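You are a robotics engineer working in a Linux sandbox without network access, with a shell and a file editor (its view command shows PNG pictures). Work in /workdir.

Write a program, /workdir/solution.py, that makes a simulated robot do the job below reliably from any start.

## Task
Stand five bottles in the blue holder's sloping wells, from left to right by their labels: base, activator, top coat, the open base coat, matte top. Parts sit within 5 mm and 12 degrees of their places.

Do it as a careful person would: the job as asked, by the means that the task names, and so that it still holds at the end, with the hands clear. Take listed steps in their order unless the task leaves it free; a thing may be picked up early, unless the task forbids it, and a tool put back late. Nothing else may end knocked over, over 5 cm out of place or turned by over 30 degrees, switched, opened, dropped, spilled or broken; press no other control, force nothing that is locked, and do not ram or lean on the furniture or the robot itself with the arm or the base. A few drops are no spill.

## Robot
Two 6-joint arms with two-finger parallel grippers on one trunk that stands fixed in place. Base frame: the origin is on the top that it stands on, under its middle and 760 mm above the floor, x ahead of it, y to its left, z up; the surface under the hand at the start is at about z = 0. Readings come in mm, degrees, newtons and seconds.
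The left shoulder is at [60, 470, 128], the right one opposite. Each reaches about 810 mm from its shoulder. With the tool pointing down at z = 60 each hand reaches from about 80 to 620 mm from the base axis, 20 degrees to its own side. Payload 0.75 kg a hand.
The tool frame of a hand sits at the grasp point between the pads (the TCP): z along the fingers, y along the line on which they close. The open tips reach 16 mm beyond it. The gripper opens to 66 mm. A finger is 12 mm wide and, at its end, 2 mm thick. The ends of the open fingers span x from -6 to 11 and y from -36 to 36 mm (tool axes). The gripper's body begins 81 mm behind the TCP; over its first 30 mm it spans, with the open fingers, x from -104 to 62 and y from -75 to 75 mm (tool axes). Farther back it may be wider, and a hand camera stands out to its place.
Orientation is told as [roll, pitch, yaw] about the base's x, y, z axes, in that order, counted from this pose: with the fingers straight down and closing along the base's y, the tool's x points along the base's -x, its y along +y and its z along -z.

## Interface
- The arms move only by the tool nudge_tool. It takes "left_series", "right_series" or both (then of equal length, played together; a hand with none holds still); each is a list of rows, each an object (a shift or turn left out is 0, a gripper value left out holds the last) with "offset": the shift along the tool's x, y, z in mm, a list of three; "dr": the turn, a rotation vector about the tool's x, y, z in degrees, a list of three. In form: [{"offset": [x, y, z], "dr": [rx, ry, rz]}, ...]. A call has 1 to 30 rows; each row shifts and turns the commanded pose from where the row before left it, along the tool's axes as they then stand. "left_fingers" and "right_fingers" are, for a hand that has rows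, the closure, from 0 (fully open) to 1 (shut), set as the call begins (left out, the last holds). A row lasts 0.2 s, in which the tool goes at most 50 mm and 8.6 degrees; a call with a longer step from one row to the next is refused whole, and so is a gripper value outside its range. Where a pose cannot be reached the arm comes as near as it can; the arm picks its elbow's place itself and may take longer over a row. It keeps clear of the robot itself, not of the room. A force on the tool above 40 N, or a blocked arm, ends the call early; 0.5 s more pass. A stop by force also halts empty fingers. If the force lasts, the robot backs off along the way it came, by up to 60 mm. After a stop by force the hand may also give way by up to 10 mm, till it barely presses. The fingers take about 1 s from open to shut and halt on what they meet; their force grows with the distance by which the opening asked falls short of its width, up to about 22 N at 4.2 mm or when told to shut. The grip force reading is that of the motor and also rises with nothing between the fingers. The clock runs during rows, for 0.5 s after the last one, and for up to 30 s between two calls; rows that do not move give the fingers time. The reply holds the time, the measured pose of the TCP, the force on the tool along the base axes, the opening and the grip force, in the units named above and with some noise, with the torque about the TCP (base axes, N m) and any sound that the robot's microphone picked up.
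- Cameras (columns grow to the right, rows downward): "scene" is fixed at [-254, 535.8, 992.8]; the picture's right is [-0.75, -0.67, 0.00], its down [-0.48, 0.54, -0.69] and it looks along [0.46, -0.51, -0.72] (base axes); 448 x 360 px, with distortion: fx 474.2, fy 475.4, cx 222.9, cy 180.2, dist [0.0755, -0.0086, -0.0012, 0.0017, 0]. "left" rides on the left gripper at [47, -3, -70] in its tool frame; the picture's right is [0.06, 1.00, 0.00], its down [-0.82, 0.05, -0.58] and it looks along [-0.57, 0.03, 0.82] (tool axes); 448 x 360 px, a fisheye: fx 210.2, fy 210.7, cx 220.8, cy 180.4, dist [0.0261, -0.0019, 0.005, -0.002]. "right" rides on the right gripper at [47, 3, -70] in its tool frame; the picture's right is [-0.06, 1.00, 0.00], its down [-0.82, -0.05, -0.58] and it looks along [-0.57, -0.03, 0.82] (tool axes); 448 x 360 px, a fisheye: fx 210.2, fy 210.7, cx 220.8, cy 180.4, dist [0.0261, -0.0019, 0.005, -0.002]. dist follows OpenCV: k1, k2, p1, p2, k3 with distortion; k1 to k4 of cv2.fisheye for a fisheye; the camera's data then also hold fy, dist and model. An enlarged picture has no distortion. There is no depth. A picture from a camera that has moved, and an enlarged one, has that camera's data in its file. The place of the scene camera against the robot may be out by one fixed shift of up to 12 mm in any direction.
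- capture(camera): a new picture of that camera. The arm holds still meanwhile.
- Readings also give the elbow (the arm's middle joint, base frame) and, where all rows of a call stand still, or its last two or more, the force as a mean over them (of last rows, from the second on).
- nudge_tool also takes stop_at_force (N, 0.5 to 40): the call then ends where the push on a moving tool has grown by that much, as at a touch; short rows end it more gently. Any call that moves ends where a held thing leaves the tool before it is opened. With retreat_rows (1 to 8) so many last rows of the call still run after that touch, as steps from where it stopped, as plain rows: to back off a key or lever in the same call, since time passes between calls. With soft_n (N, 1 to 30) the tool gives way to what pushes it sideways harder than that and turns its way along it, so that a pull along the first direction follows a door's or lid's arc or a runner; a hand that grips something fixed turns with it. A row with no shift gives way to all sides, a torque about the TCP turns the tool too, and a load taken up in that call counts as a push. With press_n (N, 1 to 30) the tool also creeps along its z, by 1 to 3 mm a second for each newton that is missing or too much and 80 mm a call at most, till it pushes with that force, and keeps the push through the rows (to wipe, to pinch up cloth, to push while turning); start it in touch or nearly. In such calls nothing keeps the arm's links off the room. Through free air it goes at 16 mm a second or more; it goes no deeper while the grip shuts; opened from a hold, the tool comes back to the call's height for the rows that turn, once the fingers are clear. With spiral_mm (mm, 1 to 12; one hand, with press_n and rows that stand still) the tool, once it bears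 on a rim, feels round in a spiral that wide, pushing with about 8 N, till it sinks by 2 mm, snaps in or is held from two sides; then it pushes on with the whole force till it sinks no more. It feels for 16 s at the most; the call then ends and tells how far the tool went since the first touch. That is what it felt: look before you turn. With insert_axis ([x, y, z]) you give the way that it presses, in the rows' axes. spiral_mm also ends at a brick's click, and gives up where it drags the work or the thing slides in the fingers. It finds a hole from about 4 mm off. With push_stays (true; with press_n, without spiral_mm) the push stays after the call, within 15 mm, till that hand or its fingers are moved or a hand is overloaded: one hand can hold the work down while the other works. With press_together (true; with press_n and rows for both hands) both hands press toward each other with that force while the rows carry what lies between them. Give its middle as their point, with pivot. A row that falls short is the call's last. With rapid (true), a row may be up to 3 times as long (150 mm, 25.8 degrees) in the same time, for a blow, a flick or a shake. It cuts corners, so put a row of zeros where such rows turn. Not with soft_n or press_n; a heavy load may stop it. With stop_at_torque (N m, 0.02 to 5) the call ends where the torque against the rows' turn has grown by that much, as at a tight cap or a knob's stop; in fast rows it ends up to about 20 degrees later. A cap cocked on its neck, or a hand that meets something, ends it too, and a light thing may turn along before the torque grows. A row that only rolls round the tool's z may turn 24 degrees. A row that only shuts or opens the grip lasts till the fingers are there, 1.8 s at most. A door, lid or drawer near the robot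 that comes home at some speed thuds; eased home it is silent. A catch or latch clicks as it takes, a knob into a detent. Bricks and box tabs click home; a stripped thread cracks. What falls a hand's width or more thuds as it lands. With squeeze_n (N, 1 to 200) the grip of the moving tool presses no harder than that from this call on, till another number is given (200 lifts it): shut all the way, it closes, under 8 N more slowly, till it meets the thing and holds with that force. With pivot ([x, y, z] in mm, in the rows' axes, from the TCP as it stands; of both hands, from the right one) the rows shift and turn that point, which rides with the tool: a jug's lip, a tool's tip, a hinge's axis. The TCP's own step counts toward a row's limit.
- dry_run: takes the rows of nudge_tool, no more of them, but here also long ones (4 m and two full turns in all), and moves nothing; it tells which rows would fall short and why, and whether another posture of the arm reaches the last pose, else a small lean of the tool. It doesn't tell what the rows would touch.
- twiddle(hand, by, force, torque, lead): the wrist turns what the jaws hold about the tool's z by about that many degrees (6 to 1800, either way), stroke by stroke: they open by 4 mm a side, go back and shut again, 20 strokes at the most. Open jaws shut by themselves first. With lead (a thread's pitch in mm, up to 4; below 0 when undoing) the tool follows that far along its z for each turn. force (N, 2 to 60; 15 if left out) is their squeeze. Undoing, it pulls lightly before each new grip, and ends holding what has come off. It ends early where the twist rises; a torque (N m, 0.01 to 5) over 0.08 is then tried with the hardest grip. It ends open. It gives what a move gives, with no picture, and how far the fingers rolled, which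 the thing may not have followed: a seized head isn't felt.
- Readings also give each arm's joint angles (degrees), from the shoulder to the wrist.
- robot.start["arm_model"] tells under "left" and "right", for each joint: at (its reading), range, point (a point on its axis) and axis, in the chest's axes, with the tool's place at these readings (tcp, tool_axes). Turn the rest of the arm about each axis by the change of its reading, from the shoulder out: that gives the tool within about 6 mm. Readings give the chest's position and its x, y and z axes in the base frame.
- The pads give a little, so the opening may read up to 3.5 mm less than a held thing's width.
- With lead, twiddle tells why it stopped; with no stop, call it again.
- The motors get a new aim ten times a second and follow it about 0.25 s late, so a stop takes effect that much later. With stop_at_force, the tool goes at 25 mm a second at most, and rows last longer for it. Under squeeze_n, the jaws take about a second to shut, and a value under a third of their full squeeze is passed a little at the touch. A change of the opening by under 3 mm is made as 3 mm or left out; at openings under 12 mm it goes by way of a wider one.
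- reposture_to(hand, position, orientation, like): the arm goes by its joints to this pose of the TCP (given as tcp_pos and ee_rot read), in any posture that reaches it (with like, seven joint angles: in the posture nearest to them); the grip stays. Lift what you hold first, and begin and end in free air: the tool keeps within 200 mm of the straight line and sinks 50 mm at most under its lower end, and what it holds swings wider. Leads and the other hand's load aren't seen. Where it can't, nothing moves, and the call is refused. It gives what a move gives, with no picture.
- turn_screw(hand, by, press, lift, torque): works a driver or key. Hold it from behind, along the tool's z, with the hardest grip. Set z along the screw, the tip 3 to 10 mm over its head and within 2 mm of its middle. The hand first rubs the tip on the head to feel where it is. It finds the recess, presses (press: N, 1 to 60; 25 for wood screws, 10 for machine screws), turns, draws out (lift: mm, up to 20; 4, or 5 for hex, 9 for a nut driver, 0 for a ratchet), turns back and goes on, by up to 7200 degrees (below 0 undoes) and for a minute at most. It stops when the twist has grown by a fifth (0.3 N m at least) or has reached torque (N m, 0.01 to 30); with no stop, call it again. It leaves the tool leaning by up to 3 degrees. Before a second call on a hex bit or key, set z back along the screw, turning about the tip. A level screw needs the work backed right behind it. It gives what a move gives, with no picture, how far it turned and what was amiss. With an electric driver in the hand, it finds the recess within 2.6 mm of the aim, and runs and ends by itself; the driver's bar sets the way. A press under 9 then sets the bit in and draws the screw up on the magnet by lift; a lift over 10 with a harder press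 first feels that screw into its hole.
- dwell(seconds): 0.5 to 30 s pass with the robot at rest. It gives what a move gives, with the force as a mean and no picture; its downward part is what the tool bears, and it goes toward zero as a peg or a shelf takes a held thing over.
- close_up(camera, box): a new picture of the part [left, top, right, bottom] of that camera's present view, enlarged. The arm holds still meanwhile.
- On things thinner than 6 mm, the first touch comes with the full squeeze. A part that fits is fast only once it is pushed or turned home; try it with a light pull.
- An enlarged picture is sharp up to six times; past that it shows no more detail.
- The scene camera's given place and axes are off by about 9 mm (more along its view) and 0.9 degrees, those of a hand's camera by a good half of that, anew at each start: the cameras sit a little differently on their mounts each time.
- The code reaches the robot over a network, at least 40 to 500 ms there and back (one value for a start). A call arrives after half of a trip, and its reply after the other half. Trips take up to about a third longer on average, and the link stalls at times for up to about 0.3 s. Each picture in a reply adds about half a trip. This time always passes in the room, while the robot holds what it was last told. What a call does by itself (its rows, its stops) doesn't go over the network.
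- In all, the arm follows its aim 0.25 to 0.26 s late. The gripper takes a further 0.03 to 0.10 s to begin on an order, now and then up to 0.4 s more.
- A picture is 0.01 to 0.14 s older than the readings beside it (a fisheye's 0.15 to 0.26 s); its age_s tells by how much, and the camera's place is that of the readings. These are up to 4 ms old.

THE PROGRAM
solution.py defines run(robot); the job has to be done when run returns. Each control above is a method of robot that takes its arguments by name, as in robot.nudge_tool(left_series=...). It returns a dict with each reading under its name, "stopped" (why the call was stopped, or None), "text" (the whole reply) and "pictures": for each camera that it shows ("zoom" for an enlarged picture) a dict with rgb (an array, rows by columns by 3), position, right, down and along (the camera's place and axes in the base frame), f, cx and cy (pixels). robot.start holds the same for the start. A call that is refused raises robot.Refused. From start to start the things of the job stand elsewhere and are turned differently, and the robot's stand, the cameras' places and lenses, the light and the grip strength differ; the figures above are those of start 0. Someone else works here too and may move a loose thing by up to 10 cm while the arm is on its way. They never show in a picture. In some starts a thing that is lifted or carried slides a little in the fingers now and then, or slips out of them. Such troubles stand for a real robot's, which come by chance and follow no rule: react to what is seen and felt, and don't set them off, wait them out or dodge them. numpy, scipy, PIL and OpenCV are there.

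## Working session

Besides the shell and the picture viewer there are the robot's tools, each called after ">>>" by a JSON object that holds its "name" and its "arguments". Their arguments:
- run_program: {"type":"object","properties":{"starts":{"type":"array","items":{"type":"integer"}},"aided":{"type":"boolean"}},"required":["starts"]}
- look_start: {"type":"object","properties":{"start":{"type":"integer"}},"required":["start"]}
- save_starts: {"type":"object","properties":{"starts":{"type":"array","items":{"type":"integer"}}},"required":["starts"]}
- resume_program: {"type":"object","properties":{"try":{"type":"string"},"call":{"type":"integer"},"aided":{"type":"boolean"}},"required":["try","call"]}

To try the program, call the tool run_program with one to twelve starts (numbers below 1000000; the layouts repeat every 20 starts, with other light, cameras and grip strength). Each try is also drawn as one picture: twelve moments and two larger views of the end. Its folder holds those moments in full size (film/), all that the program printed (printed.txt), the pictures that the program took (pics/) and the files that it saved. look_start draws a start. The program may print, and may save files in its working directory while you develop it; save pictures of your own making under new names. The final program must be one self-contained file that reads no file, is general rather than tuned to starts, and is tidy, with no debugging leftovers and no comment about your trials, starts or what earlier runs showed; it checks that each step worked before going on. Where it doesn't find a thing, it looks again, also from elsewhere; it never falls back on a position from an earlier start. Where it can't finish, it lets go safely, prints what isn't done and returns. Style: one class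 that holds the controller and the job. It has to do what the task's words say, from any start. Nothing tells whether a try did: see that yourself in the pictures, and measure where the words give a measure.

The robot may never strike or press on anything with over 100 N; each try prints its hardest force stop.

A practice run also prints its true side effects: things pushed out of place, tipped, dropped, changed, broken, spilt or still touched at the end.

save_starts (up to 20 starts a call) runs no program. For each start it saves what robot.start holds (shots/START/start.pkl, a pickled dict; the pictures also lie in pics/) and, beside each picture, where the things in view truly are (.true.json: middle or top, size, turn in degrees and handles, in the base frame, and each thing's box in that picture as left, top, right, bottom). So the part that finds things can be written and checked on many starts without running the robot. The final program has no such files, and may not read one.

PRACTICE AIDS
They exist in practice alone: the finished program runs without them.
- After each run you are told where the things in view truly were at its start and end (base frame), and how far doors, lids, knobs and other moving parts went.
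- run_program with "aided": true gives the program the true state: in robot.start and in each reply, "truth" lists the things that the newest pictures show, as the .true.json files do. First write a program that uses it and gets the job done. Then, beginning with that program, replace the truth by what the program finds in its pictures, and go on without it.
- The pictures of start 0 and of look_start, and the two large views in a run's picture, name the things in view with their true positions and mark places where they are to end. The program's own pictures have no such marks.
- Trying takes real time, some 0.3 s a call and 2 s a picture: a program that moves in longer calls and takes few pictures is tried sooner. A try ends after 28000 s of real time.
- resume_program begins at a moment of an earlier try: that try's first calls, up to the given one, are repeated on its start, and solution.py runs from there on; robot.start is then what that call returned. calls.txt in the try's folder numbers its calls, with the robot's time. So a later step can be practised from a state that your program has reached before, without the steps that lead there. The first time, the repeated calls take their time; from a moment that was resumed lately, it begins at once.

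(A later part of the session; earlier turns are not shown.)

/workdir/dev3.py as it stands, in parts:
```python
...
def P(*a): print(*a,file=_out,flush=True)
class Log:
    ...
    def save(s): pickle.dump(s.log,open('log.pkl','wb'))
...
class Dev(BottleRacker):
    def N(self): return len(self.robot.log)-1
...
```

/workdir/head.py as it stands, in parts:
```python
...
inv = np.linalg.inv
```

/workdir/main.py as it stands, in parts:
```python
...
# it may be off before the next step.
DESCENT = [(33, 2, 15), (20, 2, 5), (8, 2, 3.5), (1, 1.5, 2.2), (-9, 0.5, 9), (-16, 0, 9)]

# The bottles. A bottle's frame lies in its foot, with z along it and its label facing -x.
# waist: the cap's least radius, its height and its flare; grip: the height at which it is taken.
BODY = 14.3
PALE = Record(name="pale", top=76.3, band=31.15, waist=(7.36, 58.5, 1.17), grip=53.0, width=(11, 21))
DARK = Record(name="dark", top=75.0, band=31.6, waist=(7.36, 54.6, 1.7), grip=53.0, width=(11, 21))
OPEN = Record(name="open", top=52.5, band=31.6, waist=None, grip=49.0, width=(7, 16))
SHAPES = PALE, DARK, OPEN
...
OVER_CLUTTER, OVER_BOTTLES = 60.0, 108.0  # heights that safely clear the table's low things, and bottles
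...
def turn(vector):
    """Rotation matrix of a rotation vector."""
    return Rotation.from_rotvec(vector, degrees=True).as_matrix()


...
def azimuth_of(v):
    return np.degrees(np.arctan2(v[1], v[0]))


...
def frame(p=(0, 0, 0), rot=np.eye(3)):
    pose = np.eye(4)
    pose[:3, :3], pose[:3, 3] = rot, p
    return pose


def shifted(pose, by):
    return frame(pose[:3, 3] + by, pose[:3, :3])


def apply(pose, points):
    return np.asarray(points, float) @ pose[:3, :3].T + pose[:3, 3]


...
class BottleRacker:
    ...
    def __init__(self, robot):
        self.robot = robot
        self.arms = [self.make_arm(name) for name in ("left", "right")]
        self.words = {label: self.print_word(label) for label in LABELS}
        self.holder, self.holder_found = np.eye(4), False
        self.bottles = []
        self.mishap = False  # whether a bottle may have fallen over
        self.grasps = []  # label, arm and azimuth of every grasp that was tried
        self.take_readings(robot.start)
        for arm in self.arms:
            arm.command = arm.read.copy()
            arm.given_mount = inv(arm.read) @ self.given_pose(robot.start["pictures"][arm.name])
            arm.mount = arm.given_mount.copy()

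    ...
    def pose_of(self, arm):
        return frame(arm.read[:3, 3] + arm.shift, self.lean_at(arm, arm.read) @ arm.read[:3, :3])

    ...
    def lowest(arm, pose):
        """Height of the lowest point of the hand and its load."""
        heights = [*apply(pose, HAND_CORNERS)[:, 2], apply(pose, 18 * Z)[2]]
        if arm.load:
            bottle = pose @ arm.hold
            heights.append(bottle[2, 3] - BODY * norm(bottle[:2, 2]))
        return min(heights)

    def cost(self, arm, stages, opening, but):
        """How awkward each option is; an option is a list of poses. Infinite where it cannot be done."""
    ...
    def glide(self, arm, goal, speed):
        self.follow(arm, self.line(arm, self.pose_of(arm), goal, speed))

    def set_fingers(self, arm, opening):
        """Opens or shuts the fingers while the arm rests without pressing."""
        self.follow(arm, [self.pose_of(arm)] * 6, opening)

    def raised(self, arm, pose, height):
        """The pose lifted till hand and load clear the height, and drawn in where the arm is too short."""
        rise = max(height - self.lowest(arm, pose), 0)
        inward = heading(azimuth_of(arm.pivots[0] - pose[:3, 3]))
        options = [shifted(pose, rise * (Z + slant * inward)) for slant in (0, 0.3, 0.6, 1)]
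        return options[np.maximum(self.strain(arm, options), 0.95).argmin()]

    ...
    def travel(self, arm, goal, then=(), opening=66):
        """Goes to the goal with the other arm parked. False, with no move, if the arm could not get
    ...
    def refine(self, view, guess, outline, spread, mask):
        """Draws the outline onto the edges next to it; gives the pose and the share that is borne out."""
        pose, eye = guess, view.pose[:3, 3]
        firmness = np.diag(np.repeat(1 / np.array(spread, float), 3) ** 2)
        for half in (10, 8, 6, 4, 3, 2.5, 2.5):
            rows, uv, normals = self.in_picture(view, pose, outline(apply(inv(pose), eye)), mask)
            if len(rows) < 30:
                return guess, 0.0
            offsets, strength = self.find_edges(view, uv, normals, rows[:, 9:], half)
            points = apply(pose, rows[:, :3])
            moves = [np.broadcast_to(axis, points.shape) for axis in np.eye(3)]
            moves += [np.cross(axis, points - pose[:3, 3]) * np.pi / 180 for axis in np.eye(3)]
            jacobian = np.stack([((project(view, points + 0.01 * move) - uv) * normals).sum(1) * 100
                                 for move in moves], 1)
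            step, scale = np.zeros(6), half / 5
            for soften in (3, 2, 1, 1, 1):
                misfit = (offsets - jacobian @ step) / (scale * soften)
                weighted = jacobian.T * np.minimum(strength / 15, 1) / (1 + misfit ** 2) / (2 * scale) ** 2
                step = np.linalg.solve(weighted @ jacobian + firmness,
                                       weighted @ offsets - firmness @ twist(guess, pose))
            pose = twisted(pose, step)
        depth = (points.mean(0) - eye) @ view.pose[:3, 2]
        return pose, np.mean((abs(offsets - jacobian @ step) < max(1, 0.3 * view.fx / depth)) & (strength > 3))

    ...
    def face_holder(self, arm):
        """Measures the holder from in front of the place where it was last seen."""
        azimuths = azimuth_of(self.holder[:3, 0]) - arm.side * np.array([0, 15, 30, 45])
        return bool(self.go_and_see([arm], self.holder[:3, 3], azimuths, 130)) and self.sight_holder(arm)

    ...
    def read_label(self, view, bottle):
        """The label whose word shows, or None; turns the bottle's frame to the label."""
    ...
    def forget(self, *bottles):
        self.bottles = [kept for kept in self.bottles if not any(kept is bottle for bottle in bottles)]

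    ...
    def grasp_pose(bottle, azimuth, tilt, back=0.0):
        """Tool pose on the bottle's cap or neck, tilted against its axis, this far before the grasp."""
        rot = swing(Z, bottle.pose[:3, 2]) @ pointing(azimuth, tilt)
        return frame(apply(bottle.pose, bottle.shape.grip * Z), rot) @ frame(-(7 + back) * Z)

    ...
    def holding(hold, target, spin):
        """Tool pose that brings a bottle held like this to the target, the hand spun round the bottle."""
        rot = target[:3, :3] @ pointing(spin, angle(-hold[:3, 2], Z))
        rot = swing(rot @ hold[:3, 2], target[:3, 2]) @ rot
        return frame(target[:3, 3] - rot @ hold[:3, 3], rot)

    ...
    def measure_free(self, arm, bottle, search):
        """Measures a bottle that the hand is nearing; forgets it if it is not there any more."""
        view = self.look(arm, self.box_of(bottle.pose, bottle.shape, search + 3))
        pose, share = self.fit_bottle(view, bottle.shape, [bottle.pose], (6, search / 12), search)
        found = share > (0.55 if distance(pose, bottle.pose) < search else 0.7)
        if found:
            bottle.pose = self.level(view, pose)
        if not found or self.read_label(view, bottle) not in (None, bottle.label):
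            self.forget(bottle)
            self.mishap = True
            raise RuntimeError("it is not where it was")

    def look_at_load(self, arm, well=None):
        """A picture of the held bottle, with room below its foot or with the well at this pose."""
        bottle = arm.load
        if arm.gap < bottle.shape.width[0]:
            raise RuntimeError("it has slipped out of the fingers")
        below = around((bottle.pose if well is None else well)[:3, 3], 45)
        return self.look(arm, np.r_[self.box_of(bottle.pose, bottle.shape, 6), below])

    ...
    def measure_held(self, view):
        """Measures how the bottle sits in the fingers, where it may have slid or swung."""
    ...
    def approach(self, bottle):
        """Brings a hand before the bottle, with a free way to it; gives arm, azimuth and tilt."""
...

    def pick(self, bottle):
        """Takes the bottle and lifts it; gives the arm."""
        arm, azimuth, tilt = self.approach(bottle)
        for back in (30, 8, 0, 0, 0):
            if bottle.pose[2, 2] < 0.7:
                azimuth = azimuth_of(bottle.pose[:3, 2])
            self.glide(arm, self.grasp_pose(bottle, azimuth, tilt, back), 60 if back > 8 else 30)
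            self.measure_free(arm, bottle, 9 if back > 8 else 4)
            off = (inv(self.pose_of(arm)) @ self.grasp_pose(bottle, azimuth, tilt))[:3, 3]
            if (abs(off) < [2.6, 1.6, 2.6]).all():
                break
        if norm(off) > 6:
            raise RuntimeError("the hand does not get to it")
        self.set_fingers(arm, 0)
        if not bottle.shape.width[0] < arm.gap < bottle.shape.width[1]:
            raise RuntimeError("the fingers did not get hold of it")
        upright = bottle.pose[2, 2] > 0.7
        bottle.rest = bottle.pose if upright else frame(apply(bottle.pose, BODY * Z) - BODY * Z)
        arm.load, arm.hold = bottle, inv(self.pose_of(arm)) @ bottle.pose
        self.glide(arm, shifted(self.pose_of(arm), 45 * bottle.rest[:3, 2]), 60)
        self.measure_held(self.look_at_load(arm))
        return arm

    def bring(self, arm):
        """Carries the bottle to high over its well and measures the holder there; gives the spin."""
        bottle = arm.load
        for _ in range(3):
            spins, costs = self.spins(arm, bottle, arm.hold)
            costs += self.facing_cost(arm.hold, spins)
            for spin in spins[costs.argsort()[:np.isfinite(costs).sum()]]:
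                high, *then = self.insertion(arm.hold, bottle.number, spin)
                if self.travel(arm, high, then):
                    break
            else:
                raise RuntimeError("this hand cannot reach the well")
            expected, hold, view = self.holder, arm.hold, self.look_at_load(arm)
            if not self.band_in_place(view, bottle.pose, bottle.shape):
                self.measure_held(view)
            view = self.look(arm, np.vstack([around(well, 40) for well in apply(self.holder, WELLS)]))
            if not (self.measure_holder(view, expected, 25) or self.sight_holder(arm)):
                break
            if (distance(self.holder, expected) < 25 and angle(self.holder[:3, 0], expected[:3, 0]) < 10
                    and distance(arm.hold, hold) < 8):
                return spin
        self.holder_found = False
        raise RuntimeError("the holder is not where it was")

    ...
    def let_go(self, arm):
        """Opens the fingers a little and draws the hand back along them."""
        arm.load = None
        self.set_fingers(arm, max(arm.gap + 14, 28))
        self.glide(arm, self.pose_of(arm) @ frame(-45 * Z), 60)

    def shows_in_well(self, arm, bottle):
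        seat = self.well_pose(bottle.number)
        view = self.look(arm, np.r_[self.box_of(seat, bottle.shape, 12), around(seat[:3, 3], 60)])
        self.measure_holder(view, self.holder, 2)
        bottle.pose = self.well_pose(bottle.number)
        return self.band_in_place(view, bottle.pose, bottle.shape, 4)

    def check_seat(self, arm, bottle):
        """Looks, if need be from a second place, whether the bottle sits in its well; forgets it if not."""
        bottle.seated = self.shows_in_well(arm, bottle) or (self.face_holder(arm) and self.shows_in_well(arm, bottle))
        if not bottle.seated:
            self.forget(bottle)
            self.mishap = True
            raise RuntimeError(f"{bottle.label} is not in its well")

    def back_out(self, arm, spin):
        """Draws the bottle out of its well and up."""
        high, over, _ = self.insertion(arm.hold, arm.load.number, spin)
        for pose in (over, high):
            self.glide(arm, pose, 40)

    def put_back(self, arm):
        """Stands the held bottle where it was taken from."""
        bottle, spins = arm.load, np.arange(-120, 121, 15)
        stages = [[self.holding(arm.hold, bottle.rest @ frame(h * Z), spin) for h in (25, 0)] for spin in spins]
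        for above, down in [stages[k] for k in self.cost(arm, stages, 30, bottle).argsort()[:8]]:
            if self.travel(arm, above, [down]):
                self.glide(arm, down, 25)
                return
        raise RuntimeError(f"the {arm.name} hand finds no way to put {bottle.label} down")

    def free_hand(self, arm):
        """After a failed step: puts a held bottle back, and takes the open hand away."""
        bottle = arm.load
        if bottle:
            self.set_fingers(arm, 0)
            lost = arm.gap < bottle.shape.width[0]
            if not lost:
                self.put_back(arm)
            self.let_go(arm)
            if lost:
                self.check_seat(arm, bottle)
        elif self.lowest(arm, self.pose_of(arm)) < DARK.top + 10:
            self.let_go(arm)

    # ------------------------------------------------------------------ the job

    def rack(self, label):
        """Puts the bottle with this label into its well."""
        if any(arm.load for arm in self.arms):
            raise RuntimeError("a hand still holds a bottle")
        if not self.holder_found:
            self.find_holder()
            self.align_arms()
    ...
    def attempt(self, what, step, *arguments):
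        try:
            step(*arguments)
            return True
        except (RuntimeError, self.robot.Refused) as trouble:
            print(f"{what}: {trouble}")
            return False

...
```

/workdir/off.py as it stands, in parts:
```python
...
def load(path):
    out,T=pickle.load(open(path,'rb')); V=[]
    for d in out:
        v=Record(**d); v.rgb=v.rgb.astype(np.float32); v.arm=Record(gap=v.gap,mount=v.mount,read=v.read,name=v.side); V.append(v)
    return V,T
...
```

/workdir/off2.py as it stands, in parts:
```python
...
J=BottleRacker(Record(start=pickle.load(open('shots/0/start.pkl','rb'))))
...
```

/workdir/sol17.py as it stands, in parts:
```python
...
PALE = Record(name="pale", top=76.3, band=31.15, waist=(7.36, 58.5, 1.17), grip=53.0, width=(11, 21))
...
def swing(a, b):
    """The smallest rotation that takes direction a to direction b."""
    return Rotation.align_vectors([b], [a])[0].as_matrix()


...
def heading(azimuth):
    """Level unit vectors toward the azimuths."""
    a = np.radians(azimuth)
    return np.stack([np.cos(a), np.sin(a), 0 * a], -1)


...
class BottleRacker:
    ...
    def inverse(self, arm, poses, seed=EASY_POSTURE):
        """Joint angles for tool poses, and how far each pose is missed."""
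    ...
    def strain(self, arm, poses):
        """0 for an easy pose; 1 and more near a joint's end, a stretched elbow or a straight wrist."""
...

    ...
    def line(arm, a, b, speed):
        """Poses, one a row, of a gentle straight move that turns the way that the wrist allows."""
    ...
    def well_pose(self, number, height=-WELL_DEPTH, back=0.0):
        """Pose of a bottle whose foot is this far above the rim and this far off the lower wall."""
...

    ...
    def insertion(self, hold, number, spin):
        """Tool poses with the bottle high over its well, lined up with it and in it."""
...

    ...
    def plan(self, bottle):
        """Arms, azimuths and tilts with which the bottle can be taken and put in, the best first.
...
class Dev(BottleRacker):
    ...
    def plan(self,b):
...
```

View /workdir/v/b.png

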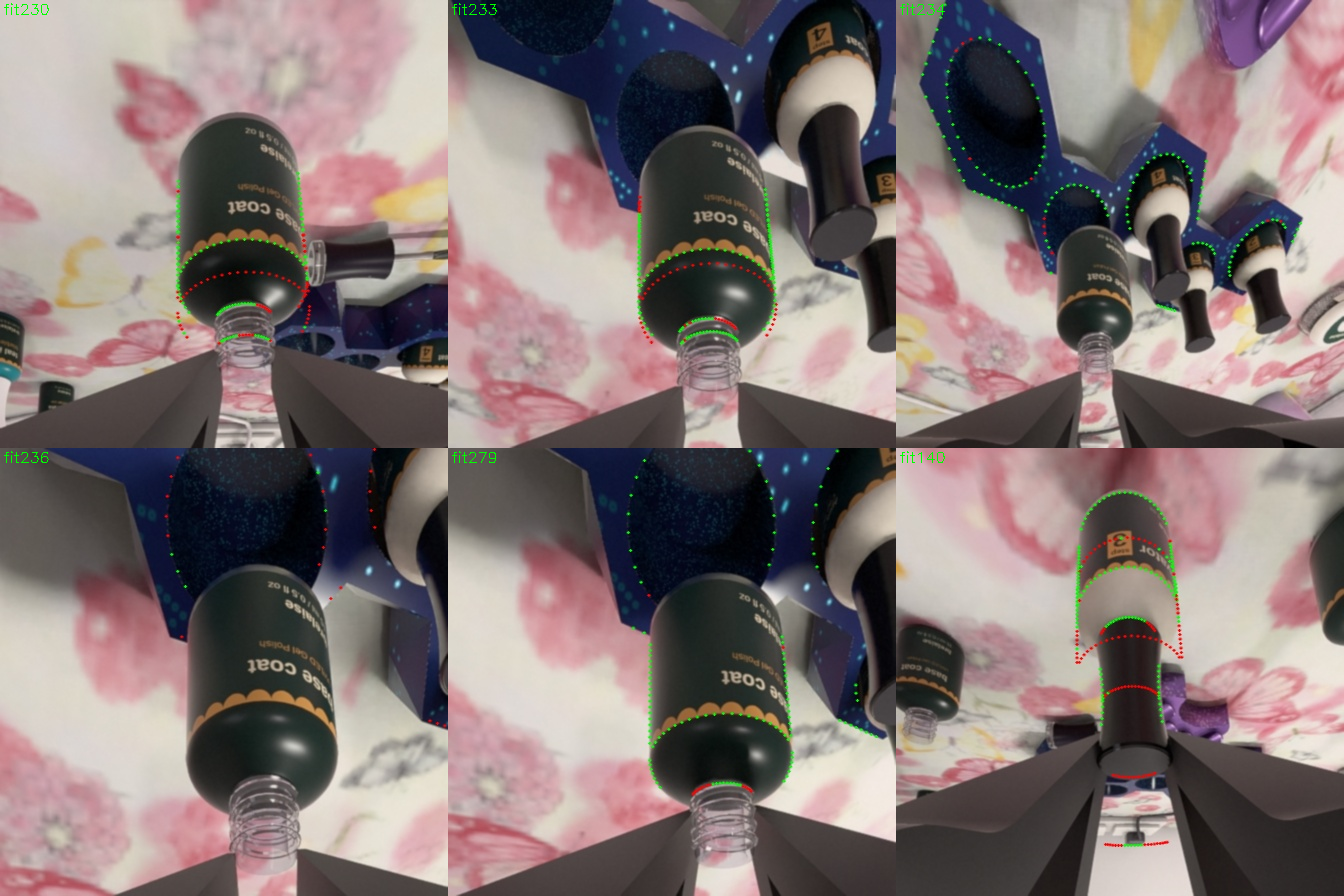

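```bash
cd /workdir && python3 - <<'E'
import pickle,numpy as np
L=pickle.load(open('runs/017_start402/log.pkl','rb'))
for n in (233,234,236,279,281,283):
    k=L[n][1]; p=L[n][2]['pictures']['zoom']; print(n,np.round(k['box']),p['rgb'].shape,round(p['f']),round(p['cx']),round(p['cy']), 'half fov %.0f'%np.degrees(np.arctan(224/p['f'])))
print(L[236][2]['text'][:600])
E
grep -n "look_at_load" main.py
```

```text
233 [126.   0. 296. 154.] (448, 448, 3) 394 254 489 half fov 30
234 [ 98.   0. 366.  91.] (448, 448, 3) 220 196 429 half fov 46
236 [141.   0. 279. 146.] (448, 448, 3) 436 258 519 half fov 27
279 [134.   0. 275. 173.] (448, 448, 3) 383 268 461 half fov 30
281 [133.   0. 283. 170.] (448, 448, 3) 386 261 466 half fov 30
283 [126.   0. 290. 170.] (448, 448, 3) 381 261 466 half fov 30
2.08 times; it has an f, cx and cy of its own
1010:    def look_at_load(self, arm, well=None):
1088:        self.measure_held(self.look_at_load(arm))
1103:            expected, hold, view = self.holder, arm.hold, self.look_at_load(arm)
1122:            view = self.look_at_load(arm, self.well_pose(bottle.number, min(height, 0)))
```

```bash
cd /workdir && python3 - <<'E'
s=open('main.py').read()
def rep(a,b,n=1):
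    global s
    assert s.count(a)==n,(s.count(a),a)
    s=s.replace(a,b)
rep("DESCENT = [(33, 2, 15), (20, 2, 5),","DESCENT = [(33, 9, 15), (20, 4, 5),")
rep("            if len(rows) < 30:\n","            if len(rows) < 20:\n")
rep('''# waist: the cap's least radius, its height and its flare; grip: the height at which it is taken.
''','''# waist: the cap's least radius, its height and its flare; grip: the height at which it is taken;
# width: the openings that show a hold; spare: how far it may slide and still be held well.
''')
rep('grip=53.0, width=(11, 21))','grip=53.0, width=(11, 21), spare=16)',2)
rep('grip=49.0, width=(7, 16))','grip=49.0, width=(7, 16), spare=5)')
a=s.index("    def pick(self, bottle):"); b=s.index("    def bring(self, arm):")
s=s[:a]+'''    def grip(self, arm, bottle, azimuth, tilt):
        """Closes in on the bottle, looking after every step, and shuts the fingers on it."""
        for back in (30, 8, 0, 0, 0):
            if bottle.pose[2, 2] < 0.7:
                azimuth = azimuth_of(bottle.pose[:3, 2])
            self.glide(arm, self.grasp_pose(bottle, azimuth, tilt, back), 60 if back > 8 else 30)
            self.measure_free(arm, bottle, 9 if back > 8 else 4)
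            off = (inv(self.pose_of(arm)) @ self.grasp_pose(bottle, azimuth, tilt))[:3, 3]
            if (abs(off) < [2.6, 1.6, 2.6]).all():
                break
        if norm(off) > 6:
            raise RuntimeError("the hand does not get to it")
        self.set_fingers(arm, 0)
        if not bottle.shape.width[0] < arm.gap < bottle.shape.width[1]:
            raise RuntimeError("the fingers did not get hold of it")
        bottle.rest = frame(apply(bottle.pose, BODY * Z) - BODY * Z)
        arm.load, arm.hold = bottle, inv(self.pose_of(arm)) @ bottle.pose

    def pick(self, bottle):
        """Takes the bottle and lifts it, anew if it slides too far in the fingers; gives the arm."""
        arm, azimuth, tilt = self.approach(bottle)
        for may_regrip in (True, True, False):
            self.grip(arm, bottle, azimuth, tilt)
            first_hold, upright = arm.hold, bottle.pose[2, 2] > 0.98
            self.glide(arm, shifted(self.pose_of(arm), 45 * Z), 60)
            self.measure_held(self.look_at_load(arm))
            slide = -(inv(first_hold) @ arm.hold)[2, 3]
            if not (may_regrip and upright and slide > bottle.shape.spare):
                return arm
            self.glide(arm, self.holding(arm.hold, bottle.rest, azimuth), 30)
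            self.let_go(arm)

'''+s[b:]
rep('''        if not found or self.read_label(view, bottle) not in (None, bottle.label):
            self.forget(bottle)
            self.mishap = True
''','''        if not found or self.read_label(view, bottle) not in (None, bottle.label):
            self.forget(bottle)
''')
a=s.index("    def check_seat(self"); b=s.index("    def back_out(")
s=s[:a]+'''    def check_seat(self, arm, bottle):
        """Looks, if need be from a second place, whether the bottle sits in its well; forgets it if not."""
        self.forget(bottle)
        if not (self.shows_in_well(arm, bottle) or self.face_holder(arm) and self.shows_in_well(arm, bottle)):
            raise RuntimeError(f"{bottle.label} is not in its well")
        bottle.seated = True
        self.bottles.append(bottle)

'''+s[b:]
a=s.index("    def put_back(self"); b=s.index("    # ------------------------------------------------------------------ the job")
s=s[:a]+'''    def put_back(self, arm):
        """Stands the held bottle where it was taken from."""
        bottle, spins = arm.load, np.arange(-120, 121, 15)
        downs = [self.holding(arm.hold, bottle.rest, spin) for spin in spins]
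        stages = [[shifted(down, 25 * Z), down, down @ frame(-45 * Z)] for down in downs]
        for k in (self.cost(arm, stages, 30, bottle) + abs(spins) / 200).argsort()[:12]:
            above, down, away = stages[k]
            if self.travel(arm, above, [down, away]):
                self.glide(arm, down, 25)
                self.let_go(arm)
                return
        raise RuntimeError(f"the {arm.name} hand finds no way to put {bottle.label} down")

    def free_hand(self, arm):
        """After a failed step: puts a held bottle back, lifts the open hand, and looks for a lost bottle."""
        lost = None
        if arm.load:
            self.set_fingers(arm, 0)
            if arm.gap > arm.load.shape.width[0]:
                self.put_back(arm)
            else:
                lost, arm.load = arm.load, None
                self.forget(lost)
        if self.lowest(arm, self.pose_of(arm)) < DARK.top + 10:
            self.set_fingers(arm, 34)
            self.glide(arm, self.raised(arm, self.pose_of(arm), OVER_BOTTLES), 60)
        if lost:
            self.check_seat(arm, lost)

'''+s[b:]
rep('''                        for arm in self.arms:
                            self.attempt("letting go"''','''                        self.mishap = True
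                        for arm in self.arms:
                            self.attempt("letting go"''')
rep("self.mishap = False  # whether a bottle may have fallen over","self.mishap = False  # whether a step has failed, so that a bottle may have fallen over")
open('main.py','w').write(s)
E
cat > trouble.py <<'E'

# ---- simulated troubles
class Trouble(Dev):
    done=set()
    def once(s,k):
        if k in s.done: return False
        s.done.add(k); P('  TROUBLE',k,s.N()); print('trouble',k,s.N()); return True
    def bring(s,arm):
        b=arm.load
        if b.label in('top coat','matte top') and s.once('lay '+b.label):
            az=azimuth_of(s.pose_of(arm)[:3,1])-90
            place=np.array([250.,95,20]) if b.label=='top coat' else np.array([250.,-110,20])
            spin=(-10 if b.label=='top coat' else 50) if arm.name=='right' else -30
            tgt=frame(place,turn(spin*Z)@turn(68*Y))
            goal=s.holding(arm.hold,tgt,0)
            print('   lay',s.travel(arm,goal))
            s.set_fingers(arm,40); s.glide(arm,shifted(s.pose_of(arm),70*Z),80); s.set_fingers(arm,0)
        return super().bring(arm)
def run(robot):
    robot=Log(robot)
    try: Trouble(robot).run()
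    finally: robot.save()
E
cat main.py dev3.py trouble.py > solution.py; cp solution.py sol18.py; python3 -c "import solution; print(solution.run)"
```

```text
<function run at 0x7f822277dd00>
```

>>> {"name": "run_program", "arguments": {"starts": [402,405]}}

```text
start 402: the program ran to its end; ended at 424 s after 317 calls; force stops 0; side effects: matte top/cap is still touched; picture: runs/018_start402/film.png
truly, at the start (base frame, mm): dip base bottle middle [222.0, 105.0, 26.0], turned -60.0 degrees; activator bottle middle [211.0, -49.0, 26.0], turned -117.0 degrees; top coat bottle middle [313.0, 150.0, 26.0], turned -57.0 degrees; base coat gel bottle middle [283.0, -140.0, 26.0], turned -97.0 degrees; matte top coat bottle middle [212.0, 33.0, 26.0], turned -72.0 degrees; top coat brush cap middle [313.0, 150.0, 42.0], turned -57.0 degrees; lilac powder lid middle [325.0, 225.0, 28.0], turned -75.0 degrees; white powder lid middle [415.0, 235.0, 28.0], turned -65.0 degrees; green-stand nail tip middle [311.0, -246.0, 36.0], turned -20.0 degrees; activator brush cap middle [211.0, -49.0, 42.0], turned -117.0 degrees; base coat gel brush cap middle [349.0, -57.0, 9.0], turned 11.0 degrees; lilac powder jar middle [325.0, 225.0, 15.0], turned -75.0 degrees; white powder jar middle [415.0, 235.0, 15.0], turned -65.0 degrees; gold-stand nail tip middle [236.0, -216.0, 36.0], turned -28.0 degrees; teal marble ink brush cap middle [435.0, -265.0, 40.0], turned -115.0 degrees; dip base brush cap middle [222.0, 105.0, 42.0], turned -60.0 degrees
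truly, at the end (base frame, mm): dip base bottle middle [404.0, 83.0, 35.0], turned -86.0 degrees; activator bottle middle [427.0, 40.0, 35.0], turned -94.0 degrees; top coat bottle middle [403.0, 0.0, 35.0], turned -96.0 degrees; base coat gel bottle middle [426.0, -40.0, 35.0], turned -82.0 degrees; matte top coat bottle middle [205.0, 370.0, 203.0], turned -91.0 degrees; matte top coat brush cap middle [219.0, 372.0, 206.0], turned -91.0 degrees; blue-stand nail tip middle [246.0, -335.0, 36.0], turned 5.0 degrees; silver-stand nail tip middle [229.0, -275.0, 36.0], turned -10.0 degrees; black-stand nail tip middle [326.0, -310.0, 36.0], turned 10.0 degrees; blue tip stand middle [245.0, -335.0, 18.0], turned 5.0 degrees; emery board middle [215.0, 430.0, 2.0], turned -87.0 degrees; nail art brush middle [215.0, -456.0, 4.0], turned 86.0 degrees; silver tip stand middle [228.0, -275.0, 18.0], turned -10.0 degrees; green-stand nail tip middle [311.0, -246.0, 36.0], turned -20.0 degrees; black tip stand middle [325.0, -310.0, 18.0], turned 10.0 degrees; buffing block middle [235.0, 265.0, 13.0], turned -102.0 degrees
truly, parts that move: sanding bit turns from 0 (shut) to 360 (open) degrees: 0 at the start, 0 to 0 on the way, 0 at the end
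trouble lay top coat 132
   lay False
top coat: it has slipped out of the fingers
    at call 137
letting go: top coat is not in its well
    at call 144
   SLID base coat 201 [ 0.6  0.3 -4.8] [-0.2 -0.4]
trouble lay matte top 233
   lay True
matte top: it has slipped out of the fingers
    at call 240
letting go: matte top is not in its well
    at call 247
matte top: the right arm was stopped: stopped in row 7 (right hand): the held thing left the tool; the commanded pose is now the measured one
    at call 271
letting go: matte top is not in its well
    at call 280
matte top: this hand cannot reach the well
    at call 310
letting go: the left hand finds no way to put matte top down
    at call 311
matte top: a hand still holds a bottle
    at call 311
letting go: the left hand finds no way to put matte top down
    at call 312
matte top: a hand still holds a bottle
    at call 312
letting go: the left hand finds no way to put matte top down
    at call 313
matte top: a hand still holds a bottle
    at call 313
letting go: the left hand finds no way to put matte top down
    at call 314
Not in their wells: matte top

start 405: the program ran to its end; ended at 408 s after 285 calls; force stops 0; side effects: matte top/cap is still touched; picture: runs/018_start405/film.png
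truly, at the start (base frame, mm): dip base bottle middle [242.0, 112.0, 26.0], turned -56.0 degrees; activator bottle middle [224.0, -65.0, 26.0], turned -98.0 degrees; top coat bottle middle [319.0, 148.0, 26.0], turned -58.0 degrees; base coat gel bottle middle [293.0, -152.0, 26.0], turned -91.0 degrees; matte top coat bottle middle [202.0, -8.0, 26.0], turned -47.0 degrees; top coat brush cap middle [319.0, 148.0, 42.0], turned -58.0 degrees; dip base brush cap middle [242.0, 112.0, 42.0], turned -56.0 degrees; lilac powder lid middle [325.0, 225.0, 28.0], turned -75.0 degrees; green-stand nail tip middle [311.0, -246.0, 36.0], turned -20.0 degrees; activator brush cap middle [224.0, -65.0, 42.0], turned -98.0 degrees; lilac powder jar middle [325.0, 225.0, 15.0], turned -75.0 degrees; gold-stand nail tip middle [236.0, -216.0, 36.0], turned -28.0 degrees; white powder lid middle [415.0, 235.0, 28.0], turned -65.0 degrees; teal marble ink brush cap middle [435.0, -265.0, 40.0], turned -115.0 degrees; matte top coat brush cap middle [202.0, -8.0, 40.0], turned -47.0 degrees; green tip stand middle [310.0, -245.0, 18.0], turned -20.0 degrees
truly, at the end (base frame, mm): dip base bottle middle [404.0, 83.0, 35.0], turned -85.0 degrees; activator bottle middle [427.0, 40.0, 35.0], turned -82.0 degrees; top coat bottle middle [403.0, 0.0, 35.0], turned -94.0 degrees; base coat gel bottle middle [426.0, -40.0, 35.0], turned -76.0 degrees; matte top coat bottle middle [216.0, 377.0, 195.0], turned -88.0 degrees; matte top coat brush cap middle [229.0, 377.0, 198.0], turned -88.0 degrees; blue-stand nail tip middle [246.0, -335.0, 36.0], turned 5.0 degrees; silver-stand nail tip middle [229.0, -275.0, 36.0], turned -10.0 degrees; blue tip stand middle [245.0, -335.0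, 18.0], turned 5.0 degrees; black-stand nail tip middle [326.0, -310.0, 36.0], turned 10.0 degrees; emery board middle [215.0, 430.0, 2.0], turned -87.0 degrees; dip tray middle [325.0, 325.0, 8.0], turned -10.0 degrees; buffing block middle [235.0, 265.0, 13.0], turned -102.0 degrees; nail art brush middle [215.0, -456.0, 4.0], turned 86.0 degrees; silver tip stand middle [228.0, -275.0, 18.0], turned -10.0 degrees; green-stand nail tip middle [311.0, -246.0, 36.0], turned -20.0 degrees
truly, parts that move: sanding bit turns from 0 (shut) to 360 (open) degrees: 0 at the start, 0 to 0 on the way, 0 at the end
trouble lay top coat 124
   lay False
top coat: it has slipped out of the fingers
    at call 129
letting go: top coat is not in its well
    at call 136
   SLID top coat 160 [  1.8  -2.6 -18.7] [-1.6  1.1]
trouble lay matte top 237
   lay True
matte top: it has slipped out of the fingers
    at call 244
letting go: matte top is not in its well
    at call 251
   SLID matte top 277 [-2.9 -2.9 -0.8] [0.2 0.7]
matte top: this hand cannot reach the well
    at call 277
letting go: the left hand finds no way to put matte top down
    at call 278
matte top: a hand still holds a bottle
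    at call 278
letting go: the left hand finds no way to put matte top down
    at call 279
matte top: a hand still holds a bottle
    at call 279
letting go: the left hand finds no way to put matte top down
    at call 280
matte top: a hand still holds a bottle
    at call 280
letting go: the left hand finds no way to put matte top down
    at call 281
matte top: a hand still holds a bottle
    at call 281
letting go: the left hand finds no way to put matte top down
    at call 282
Not in their wells: matte top
```

```bash
cd /workdir; for s in 402 405; do echo "##### $s"; sed -n '/letting go 2[45]/,$p' runs/018_start$s/dev.txt | grep -v "colours\|fit [0-9]* \(pale\|open\) 4" | cut -c1-215 | awk '/FAILED letting go 3(11)|FAILED letting go 278/{print; exit} {print}' | grep -v "spots\|read " | head -70; done; ls runs/018_start40[25]/fit{2[5-9],3}*.jpg | sed 's#runs/018_start##' | tr '\n' ' '
```

```text
##### 402
  FAILED letting go 247
== matte top 247
   travel 249 right [ 175. -130.  175.] ax[ 0.34  0.   -0.94] True err [ 1.8 -1.  -5.3 -1.   0.3 -0.5] lean [-2.8   0.65]
   travel 253 left [175. 130. 175.] ax[ 0.34  0.   -0.94] True err [ 0.4 -1.5 -0.4  0.2  0.4 -0.4] lean [-1.12 -2.21]
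  inspect 254 [ 255.  -109.    14.3]
   travel 257 right [ 188.5 -120.7  125.4] ax[ 0.63  0.11 -0.77] True err [-0.2  0.9 -1.7 -0.4  0.5  0.2] lean [-2.8   0.65]
     fit 259 dark 4 0.88 [ -4.7  -7.3  15.5 -66.1  61.    3.6] [ 256.3 -116.3   15.5] ax[0.65 0.76 0.  ]
  plan matte top [ 256.3 -116.3   15.5] ax[0.65 0.76 0.  ] 3 [('right', 49, 78), ('left', 49, 78), ('right', 49, 86)] 0.3s
   travel 261 right [303.  -61.5 105.5] ax[-0.13 -0.16 -0.98] True err [-1.2 -0.8  0.5 -0.2  0.1  0.2] lean [-2.8   0.65]
     fit 262 dark 1 1.00 [-3.7  8.5  0.3  0.2 -0.1  0. ] [ 252.6 -107.9   15.8] ax[0.65 0.76 0.01]
    glide 264 err [-1.3  0.6 -0.3  0.1 -0.  -0.3] F [-0.3, 0.8, 1.5] gap 34.0
     fit 265 dark 1 1.00 [-1.1  0.8  1.1 -0.4  0.3 -0.3] [ 251.5 -107.    16.9] ax[ 0.65  0.76 -0.  ]
    glide 266 err [-0.4  0.5  0.3  0.1  0.2 -0.2] F [0.1, 0.5, 1.9] gap 34.0
     fit 267 dark 1 0.98 [-0.5  0.5 -0.3 -0.  -0.  -0.1] [ 251.  -106.6   16.6] ax[ 0.65  0.76 -0.  ]
    glide 268 err [ 0.4  0.1  0.2 -0.1 -0.1 -0.1] F [1.2, 0.8, 1.3] gap 34.0
     fit 269 dark 1 0.96 [ 0.1  0.2  0.2 -0.   0.  -0.1] [ 251.2 -106.4   16.7] ax[ 0.66  0.75 -0.  ]
   STOPPED 271 stopped in row 7 (right hand): the held thing left the tool; the commanded pose is now the measured one
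   TEXT 271 ['stopped in row 7 (right hand): the held thing left the tool; the commanded pose is now the measured one']
  FAILED matte top 271
    glide 274 err [ 0.2  0.7  9.5  0.9 -0.6 -0.1] F [0.2, 0.4, -2.3] gap 34.0
     holderfit 275 0.00 [1.3 0.3 1.2 0.  0.  0. ] [416.4  -1.9  31.4]
     BAND OFF 275
   travel 277 right [332.9   1.4 131. ] ax[ 0.64 -0.03 -0.77] True err [ 0.4  0.5  0.3 -0.3 -0.3  0.6] lean [-2.8   0.65]
   spot_holder 278 (array([418.,  12.,  30.]), -5)
     holderfit 279 0.99 [ -1.2 -13.8   1.6   0.1   0.1   2.6] [416.9  -2.   31.7]
     holderfit 280 0.99 [-0.2  0.1 -0.  -0.2 -0.   0.1] [416.6  -1.6  31.6]
     BAND OFF 280
  FAILED letting go 280
== matte top 280
   travel 282 right [ 175. -130.  175.] ax[ 0.34  0.   -0.94] True err [ 1.6  2.1 -0.1 -0.2  0.4  0. ] lean [-2.82  0.61]
   travel 286 left [175. 130. 175.] ax[ 0.34  0.   -0.94] True err [ 1.1 -0.   0.4 -0.2  0.5 -0.1] lean [-1.12 -2.21]
  inspect 287 [ 255.  -106.    14.3]
   travel 290 right [ 188.5 -117.7  125.4] ax[ 0.63  0.11 -0.77] True err [ 4.5 -2.8 -2.7 -1.1  0.3 -0.6] lean [-2.82  0.61]
     fit 292 dark 4 0.90 [ -1.2  -9.7  16.  -74.1  51.1  -7.2] [ 256.8 -112.7   16. ] ax[0.63 0.78 0.  ]
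  plan matte top [ 256.8 -112.7   16. ] ax[0.63 0.78 0.  ] 3 [('left', 50, 78), ('right', 50, 78), ('right', 50, 86)] 0.3s
   travel 295 left [302.2 -56.9 106.1] ax[-0.13 -0.16 -0.98] True err [ 0.3 -0.1  7.8 -0.9  0.4 -0.1] lean [-1.12 -2.21]
     fit 296 dark 1 0.98 [-6.5  5.4 -2.9 -0.9  0.7 -0.7] [ 250.3 -107.2   13. ] ax[ 0.64  0.77 -0.02]
    glide 298 err [-0.9  0.9  8.7 -0.8  0.1 -0.4] F [2.8, -5.9, 0.3] gap 34.0
     fit 299 dark 1 1.00 [ 0.1  1.1  1.  -0.5  0.4 -0.1] [ 250.4 -106.1   14.1] ax[ 0.64  0.77 -0.03]
    glide 300 err [-0.4  0.6  0.7  0.1 -0.2 -0.2] F [2.8, -4.0, 0.1] gap 34.0
     fit 301 dark 1 0.99 [-0.1  0.1  0.  -0.1  0.  -0.1] [ 250.3 -106.1   14.1] ax[ 0.64  0.77 -0.03]
    glide 302 err [-0.6 -1.6  3.9 -0.6 -0.3 -0.1] F [-2.2, 3.9, 3.2] gap 33.8
     fit 303 dark 1 0.97 [-0.1  0.6 -0.1 -0.1  0.1 -0.1] [ 250.3 -105.4   14. ] ax[ 0.64  0.76 -0.03]
    glide 304 err [-1.2  0.   3.9 -0.   0.1 -0.1] F [2.4, -4.2, 0.5] gap 33.8
     fit 305 dark 1 0.97 [ 0.3 -0.3 -0.1 -0.   0.   0. ] [ 250.6 -105.7   13.9] ax[ 0.64  0.76 -0.03]
    glide 306 err [ 3.4 -1.9  3.4 -0.7 -0.5  0.4] F [3.0, -5.3, -0.7] gap 34.0
     fit 307 dark 1 0.98 [-0.3 -0.1  0.   0.  -0.  -0. ] [ 250.3 -105.8   13.9] ax[ 0.64  0.76 -0.03]
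    glide 309 err [-0.3  1.1 -1.6  0.2 -0.1 -0. ] F [-0.4, -0.6, -2.8] gap 15.0
     fit 310 dark 1 0.32 [-0.5 -0.2  1.   0.2 -0.2 -0.2] [ 250.4 -107.6   61.9] ax[ 0.65  0.76 -0.03]
     fit 310 dark 48 1.00 [-5.6 -1.3  1.  -0.2  0.3  2.9] [ 247.9 -105.7   61.8] ax[ 0.6   0.8  -0.04]
     hold [78.7  3.6 -3.4  2.7 54.2]
   travel 310 left [420.2 -85.  147.1] ax[ 0.79 -0.16 -0.59] False err  lean [-1.12 -2.21]
   travel 310 left [420.2 -84.6 147.1] ax[ 0.76 -0.29 -0.58] False err  lean [-1.12 -2.21]
   travel 310 left [420.3 -84.1 147.1] ax[ 0.72 -0.42 -0.56] False err  lean [-1.12 -2.21]
  FAILED matte top 310
   travel 311 left [260.7 -91.7  78.4] ax[-0.48 -0.86 -0.19] False err  lean [-1.12 -2.21]
   travel 311 left [259.8 -91.5  78.4] ax[-0.24 -0.95 -0.19] False err  lean [-1.12 -2.21]
   travel 311 left [258.9 -91.5  78.4] ax[ 0.01 -0.98 -0.19] False err  lean [-1.12 -2.21]
   travel 311 left [258.  -91.8  78.4] ax[ 0.27 -0.94 -0.19] False err  lean [-1.12 -2.21]
   travel 311 left [257.3 -92.3  78.4] ax[ 0.5  -0.84 -0.19] False err  lean [-1.12 -2.21]
   travel 311 left [256.7 -93.   78.4] ax[ 0.7  -0.68 -0.19] False err  lean [-1.12 -2.21]
   travel 311 left [256.3 -93.8  78.4] ax[ 0.86 -0.48 -0.19] False err  lean [-1.12 -2.21]
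   travel 311 left [256.1 -94.6  78.4] ax[ 0.95 -0.24 -0.19] False err  lean [-1.12 -2.21]
   travel 311 left [256.1 -95.5  78.4] ax[ 0.98  0.01 -0.19] False err  lean [-1.12 -2.21]
   travel 311 left [256.4 -96.4  78.4] ax[ 0.94  0.27 -0.19] False err  lean [-1.12 -2.21]
   travel 311 left [256.9 -97.2  78.4] ax[ 0.84  0.5  -0.19] False err  lean [-1.12 -2.21]
   travel 311 left [257.6 -97.8  78.4] ax[ 0.68  0.7  -0.19] False err  lean [-1.12 -2.21]
  FAILED letting go 311
##### 405
  FAILED letting go 251
== matte top 251
   travel 253 right [ 175. -130.  175.] ax[ 0.34  0.   -0.94] True err [-0.7  0.7 -3.6 -1.   0.5  0.3] lean [1.35 0.94]
   travel 257 left [175. 130. 175.] ax[ 0.34  0.   -0.94] True err [-1.1 -3.7 -1.1 -0.3  0.3 -0.1] lean [ 3.8  -2.81]
  inspect 258 [267.  -88.   14.3]
   travel 261 right [200.5 -99.7 125.4] ax[ 0.63  0.11 -0.77] True err [ 0.5  1.2 -2.  -0.   0.7  0. ] lean [1.35 0.94]
     fit 263 dark 4 0.92 [ -8.6  -9.2  12.8 -74.3  51.4  -7.3] [252.4 -91.2  12.8] ax[ 0.63  0.77 -0.  ]
  plan matte top [252.4 -91.2  12.8] ax[ 0.63  0.77 -0.  ] 4 [('left', 50, 78), ('right', 50, 78), ('left', 50, 86)] 0.3s
   travel 266 left [298.3 -35.  102.5] ax[-0.13 -0.16 -0.98] True err [-3.1  2.5 -4.4  0.5  0.9 -0.1] lean [ 3.8  -2.81]
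     fit 267 dark 1 0.98 [ -1.6 -12.3   8.6   0.   -0.   -1.7] [ 250.8 -103.4   21.4] ax[ 0.66  0.75 -0.  ]
    glide 269 err [-2.2  3.9 -0.9  0.5  0.7  0.1] F [-1.7, 4.5, -0.2] gap 33.9
     fit 270 dark 1 0.99 [ 0.6  0.8  0.8 -0.5  0.4  0.2] [ 251.5 -102.6   22.3] ax[ 0.65  0.76 -0.01]
    glide 271 err [-1.4  0.8 -2.2 -0.   0.8 -0.1] F [0.7, -0.3, 1.0] gap 33.9
     fit 272 dark 1 0.97 [ 0.   0.6  0.4 -0.1  0.1  0.2] [ 251.5 -102.    22.7] ax[ 0.65  0.76 -0.02]
    glide 273 err [ 0.3  0.6  0.  -0.1 -0.   0. ] F [0.3, 0.6, 1.4] gap 33.9
     fit 274 dark 1 0.94 [-0.1  0.3  0.6 -0.1  0.1  0.1] [ 251.4 -101.7   23.3] ax[ 0.65  0.76 -0.02]
    glide 276 err [ 2.2 -4.5 15.7 -2.3 -1.1  0. ] F [-1.1, 0.9, -1.9] gap 15.2
     fit 277 dark 1 0.99 [ 2.  -2.8  2.3 -0.   0.   0.7] [250.8 -99.6  54.2] ax[ 0.64  0.77 -0.  ]
     hold [78.   0.9 -5.6  0.4 53.1]
   SLID [-2.91 -2.87 -0.82]
   travel 277 left [423.7 -65.5 145.5] ax[ 0.79 -0.12 -0.6 ] False err  lean [ 3.8  -2.81]
   travel 277 left [423.8 -64.7 145.4] ax[ 0.77 -0.25 -0.59] False err  lean [ 3.8  -2.81]
   travel 277 left [423.7 -66.3 145.5] ax[ 0.8   0.02 -0.6 ] False err  lean [ 3.8  -2.81]
   travel 277 left [424.  -63.9 145.3] ax[ 0.73 -0.38 -0.57] False err  lean [ 3.8  -2.81]
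  FAILED matte top 277
   travel 278 left [263.2 -85.7  86.8] ax[-0.49 -0.85 -0.21] False err  lean [ 3.8  -2.81]
   travel 278 left [261.8 -85.3  86.8] ax[-0.25 -0.95 -0.21] False err  lean [ 3.8  -2.81]
   travel 278 left [260.3 -85.2  86.8] ax[ 0.   -0.98 -0.21] False err  lean [ 3.8  -2.81]
   travel 278 left [258.8 -85.5  86.8] ax[ 0.26 -0.94 -0.21] False err  lean [ 3.8  -2.81]
   travel 278 left [257.5 -86.2  86.8] ax[ 0.49 -0.85 -0.21] False err  lean [ 3.8  -2.81]
   travel 278 left [256.4 -87.2  86.8] ax[ 0.69 -0.69 -0.21] False err  lean [ 3.8  -2.81]
   travel 278 left [255.6 -88.4  86.8] ax[ 0.85 -0.49 -0.21] False err  lean [ 3.8  -2.81]
   travel 278 left [255.2 -89.8  86.8] ax[ 0.95 -0.25 -0.21] False err  lean [ 3.8  -2.81]
   travel 278 left [255.1 -91.3  86.8] ax[ 0.98  0.   -0.21] False err  lean [ 3.8  -2.81]
   travel 278 left [255.4 -92.7  86.8] ax[ 0.94  0.26 -0.21] False err  lean [ 3.8  -2.81]
   travel 278 left [256.1 -94.   86.8] ax[ 0.85  0.49 -0.21] False err  lean [ 3.8  -2.81]
   travel 278 left [257.  -95.1  86.8] ax[ 0.69  0.69 -0.21] False err  lean [ 3.8  -2.81]
  FAILED letting go 278
402/fit259.jpg 402/fit262.jpg 402/fit265.jpg 402/fit267.jpg 402/fit269.jpg 402/fit275.jpg 402/fit279.jpg 402/fit280.jpg 402/fit292.jpg 402/fit296.jpg 402/fit299.jpg 402/fit301.jpg 402/fit303.jpg 402/fit305.jpg 402/fit307.jpg 402/fit310.jpg 405/fit250.jpg 405/fit251.jpg 405/fit263.jpg 405/fit267.jpg 405/fit270.jpg 405/fit272.jpg 405/fit274.jpg 405/fit277.jpg 
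```

```bash
cd /workdir && cat > t26.py <<'E'
exec(open('off2.py').read())
J.holder=frame([412,0,30])
def put(arm,pose):
    arm.read=pose; arm.q=J.inverse(arm,[pose])[0][0]
def two(arm,goal):
    start=J.pose_of(arm); a,b=J.raised(arm,start,108),J.raised(arm,goal,108)
    yaw=azimuth_of(b[:3,1])-azimuth_of(a[:3,1]); m=frame(b[:3,3],turn(yaw*Z)@a[:3,:3])
    m2=frame(a[:3,3],turn(yaw*Z)@a[:3,:3])
    return [J.line(arm,a,b,110),J.line(arm,a,m,110)+J.line(arm,m,b,110),J.line(arm,a,m2,110)+J.line(arm,m2,b,110)]
tot=np.zeros(3); N=0
for p in ([230,100],[230,0],[260,-110],[330,80]):
  for n in (0,1,2,4):
    out=''
    for az in range(-180,180,30):
        ax=heading(az); b=Record(pose=frame(np.r_[p,BODY]-20*ax,swing(Z,ax)),shape=PALE,label='x',number=n,seated=False)
        J.bottles=[b]+[Record(pose=J.well_pose(k),shape=PALE,label=str(k),number=k,seated=True) for k in range(n)]
        P=J.plan(b); best=np.full(3,9.); seen=set()
        for arm,a,t in P:
            if arm.name in seen: continue
            seen.add(arm.name)
            g=J.grasp_pose(b,a,t); arm.load,arm.hold=b,inv(g)@b.pose; put(arm,shifted(g,45*Z))
            sp,c=J.spins(arm,b,arm.hold)
            for s in sp[c.argsort()[:min(3,np.isfinite(c).sum())]]:
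                best=np.minimum(best,[J.strain(arm,pa[::2]).max() for pa in two(arm,J.insertion(arm.hold,n,s)[0])])
            arm.load=None
        out+=' '+''.join('+' if x<1.15 else '-' if x<9 else '.' for x in best); tot+=best<1.15; N+=1
    print(p,n,out)
print(tot/N)
E
python3 t26.py
```

```text
[230, 100] 0  +-+ +-+ +-+ +-+ +-+ +-+ +-+ +-+ +-+ +-+ ... +-+
[230, 100] 1  +.+ +.+ +.+ +.+ +.+ +.+ +.+ +.+ +.+ +.+ ... +.+
[230, 100] 2  +.+ +.+ +.+ +.+ +.+ +.+ +.+ +.+ +.+ +.+ ... +.+
[230, 100] 4  +.+ +.+ +.+ +-+ +-+ +.+ +.+ +.+ +.+ +.+ ... +.+
[230, 0] 0  +.+ +.+ +++ +++ +++ +++ +-+ +-+ +-+ +-+ +.+ +.+
[230, 0] 1  +.+ +.+ +.+ +.+ +.+ +.+ +.+ +.+ +.+ +.+ +.+ +.+
[230, 0] 2  +.+ +.+ +.+ +.+ +.+ +.+ +.+ +.+ +.+ +.+ +.+ +.+
[230, 0] 4  +.+ +.+ +.+ +-+ +-+ +-+ +-+ +++ +++ +++ +++ +-+
[260, -110] 0  +.+ +.+ ... +.+ +.+ +.+ +.+ +.+ +-+ +-+ +.+ +.+
[260, -110] 1  +.+ +.+ ... +.+ +.+ +.+ +.+ +.+ +.+ +.+ +.+ +.+
[260, -110] 2  +.+ +.+ ... +.+ +.+ +.+ +.+ +.+ +.+ +.+ +.+ +.+
[260, -110] 4  +-+ +.+ ... +-+ +-+ +-+ +++ +-+ +++ +-+ +-+ +-+
[330, 80] 0  +.+ +.+ +.+ +++ +++ +++ +-+ +-+ +-+ +-+ ... +.+
[330, 80] 1  +.+ +.+ +.+ +.+ +.+ ... +.+ ... +.+ +.+ ... +.+
[330, 80] 2  +.+ +.+ +.+ +.+ +.+ ... +.+ ... +.+ +.+ ... +.+
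[330, 80] 4  +.+ +.+ +.+ +-+ +.+ ... +.+ ... +.+ +.+ ... +.+
[0.91 0.07 0.91]
```

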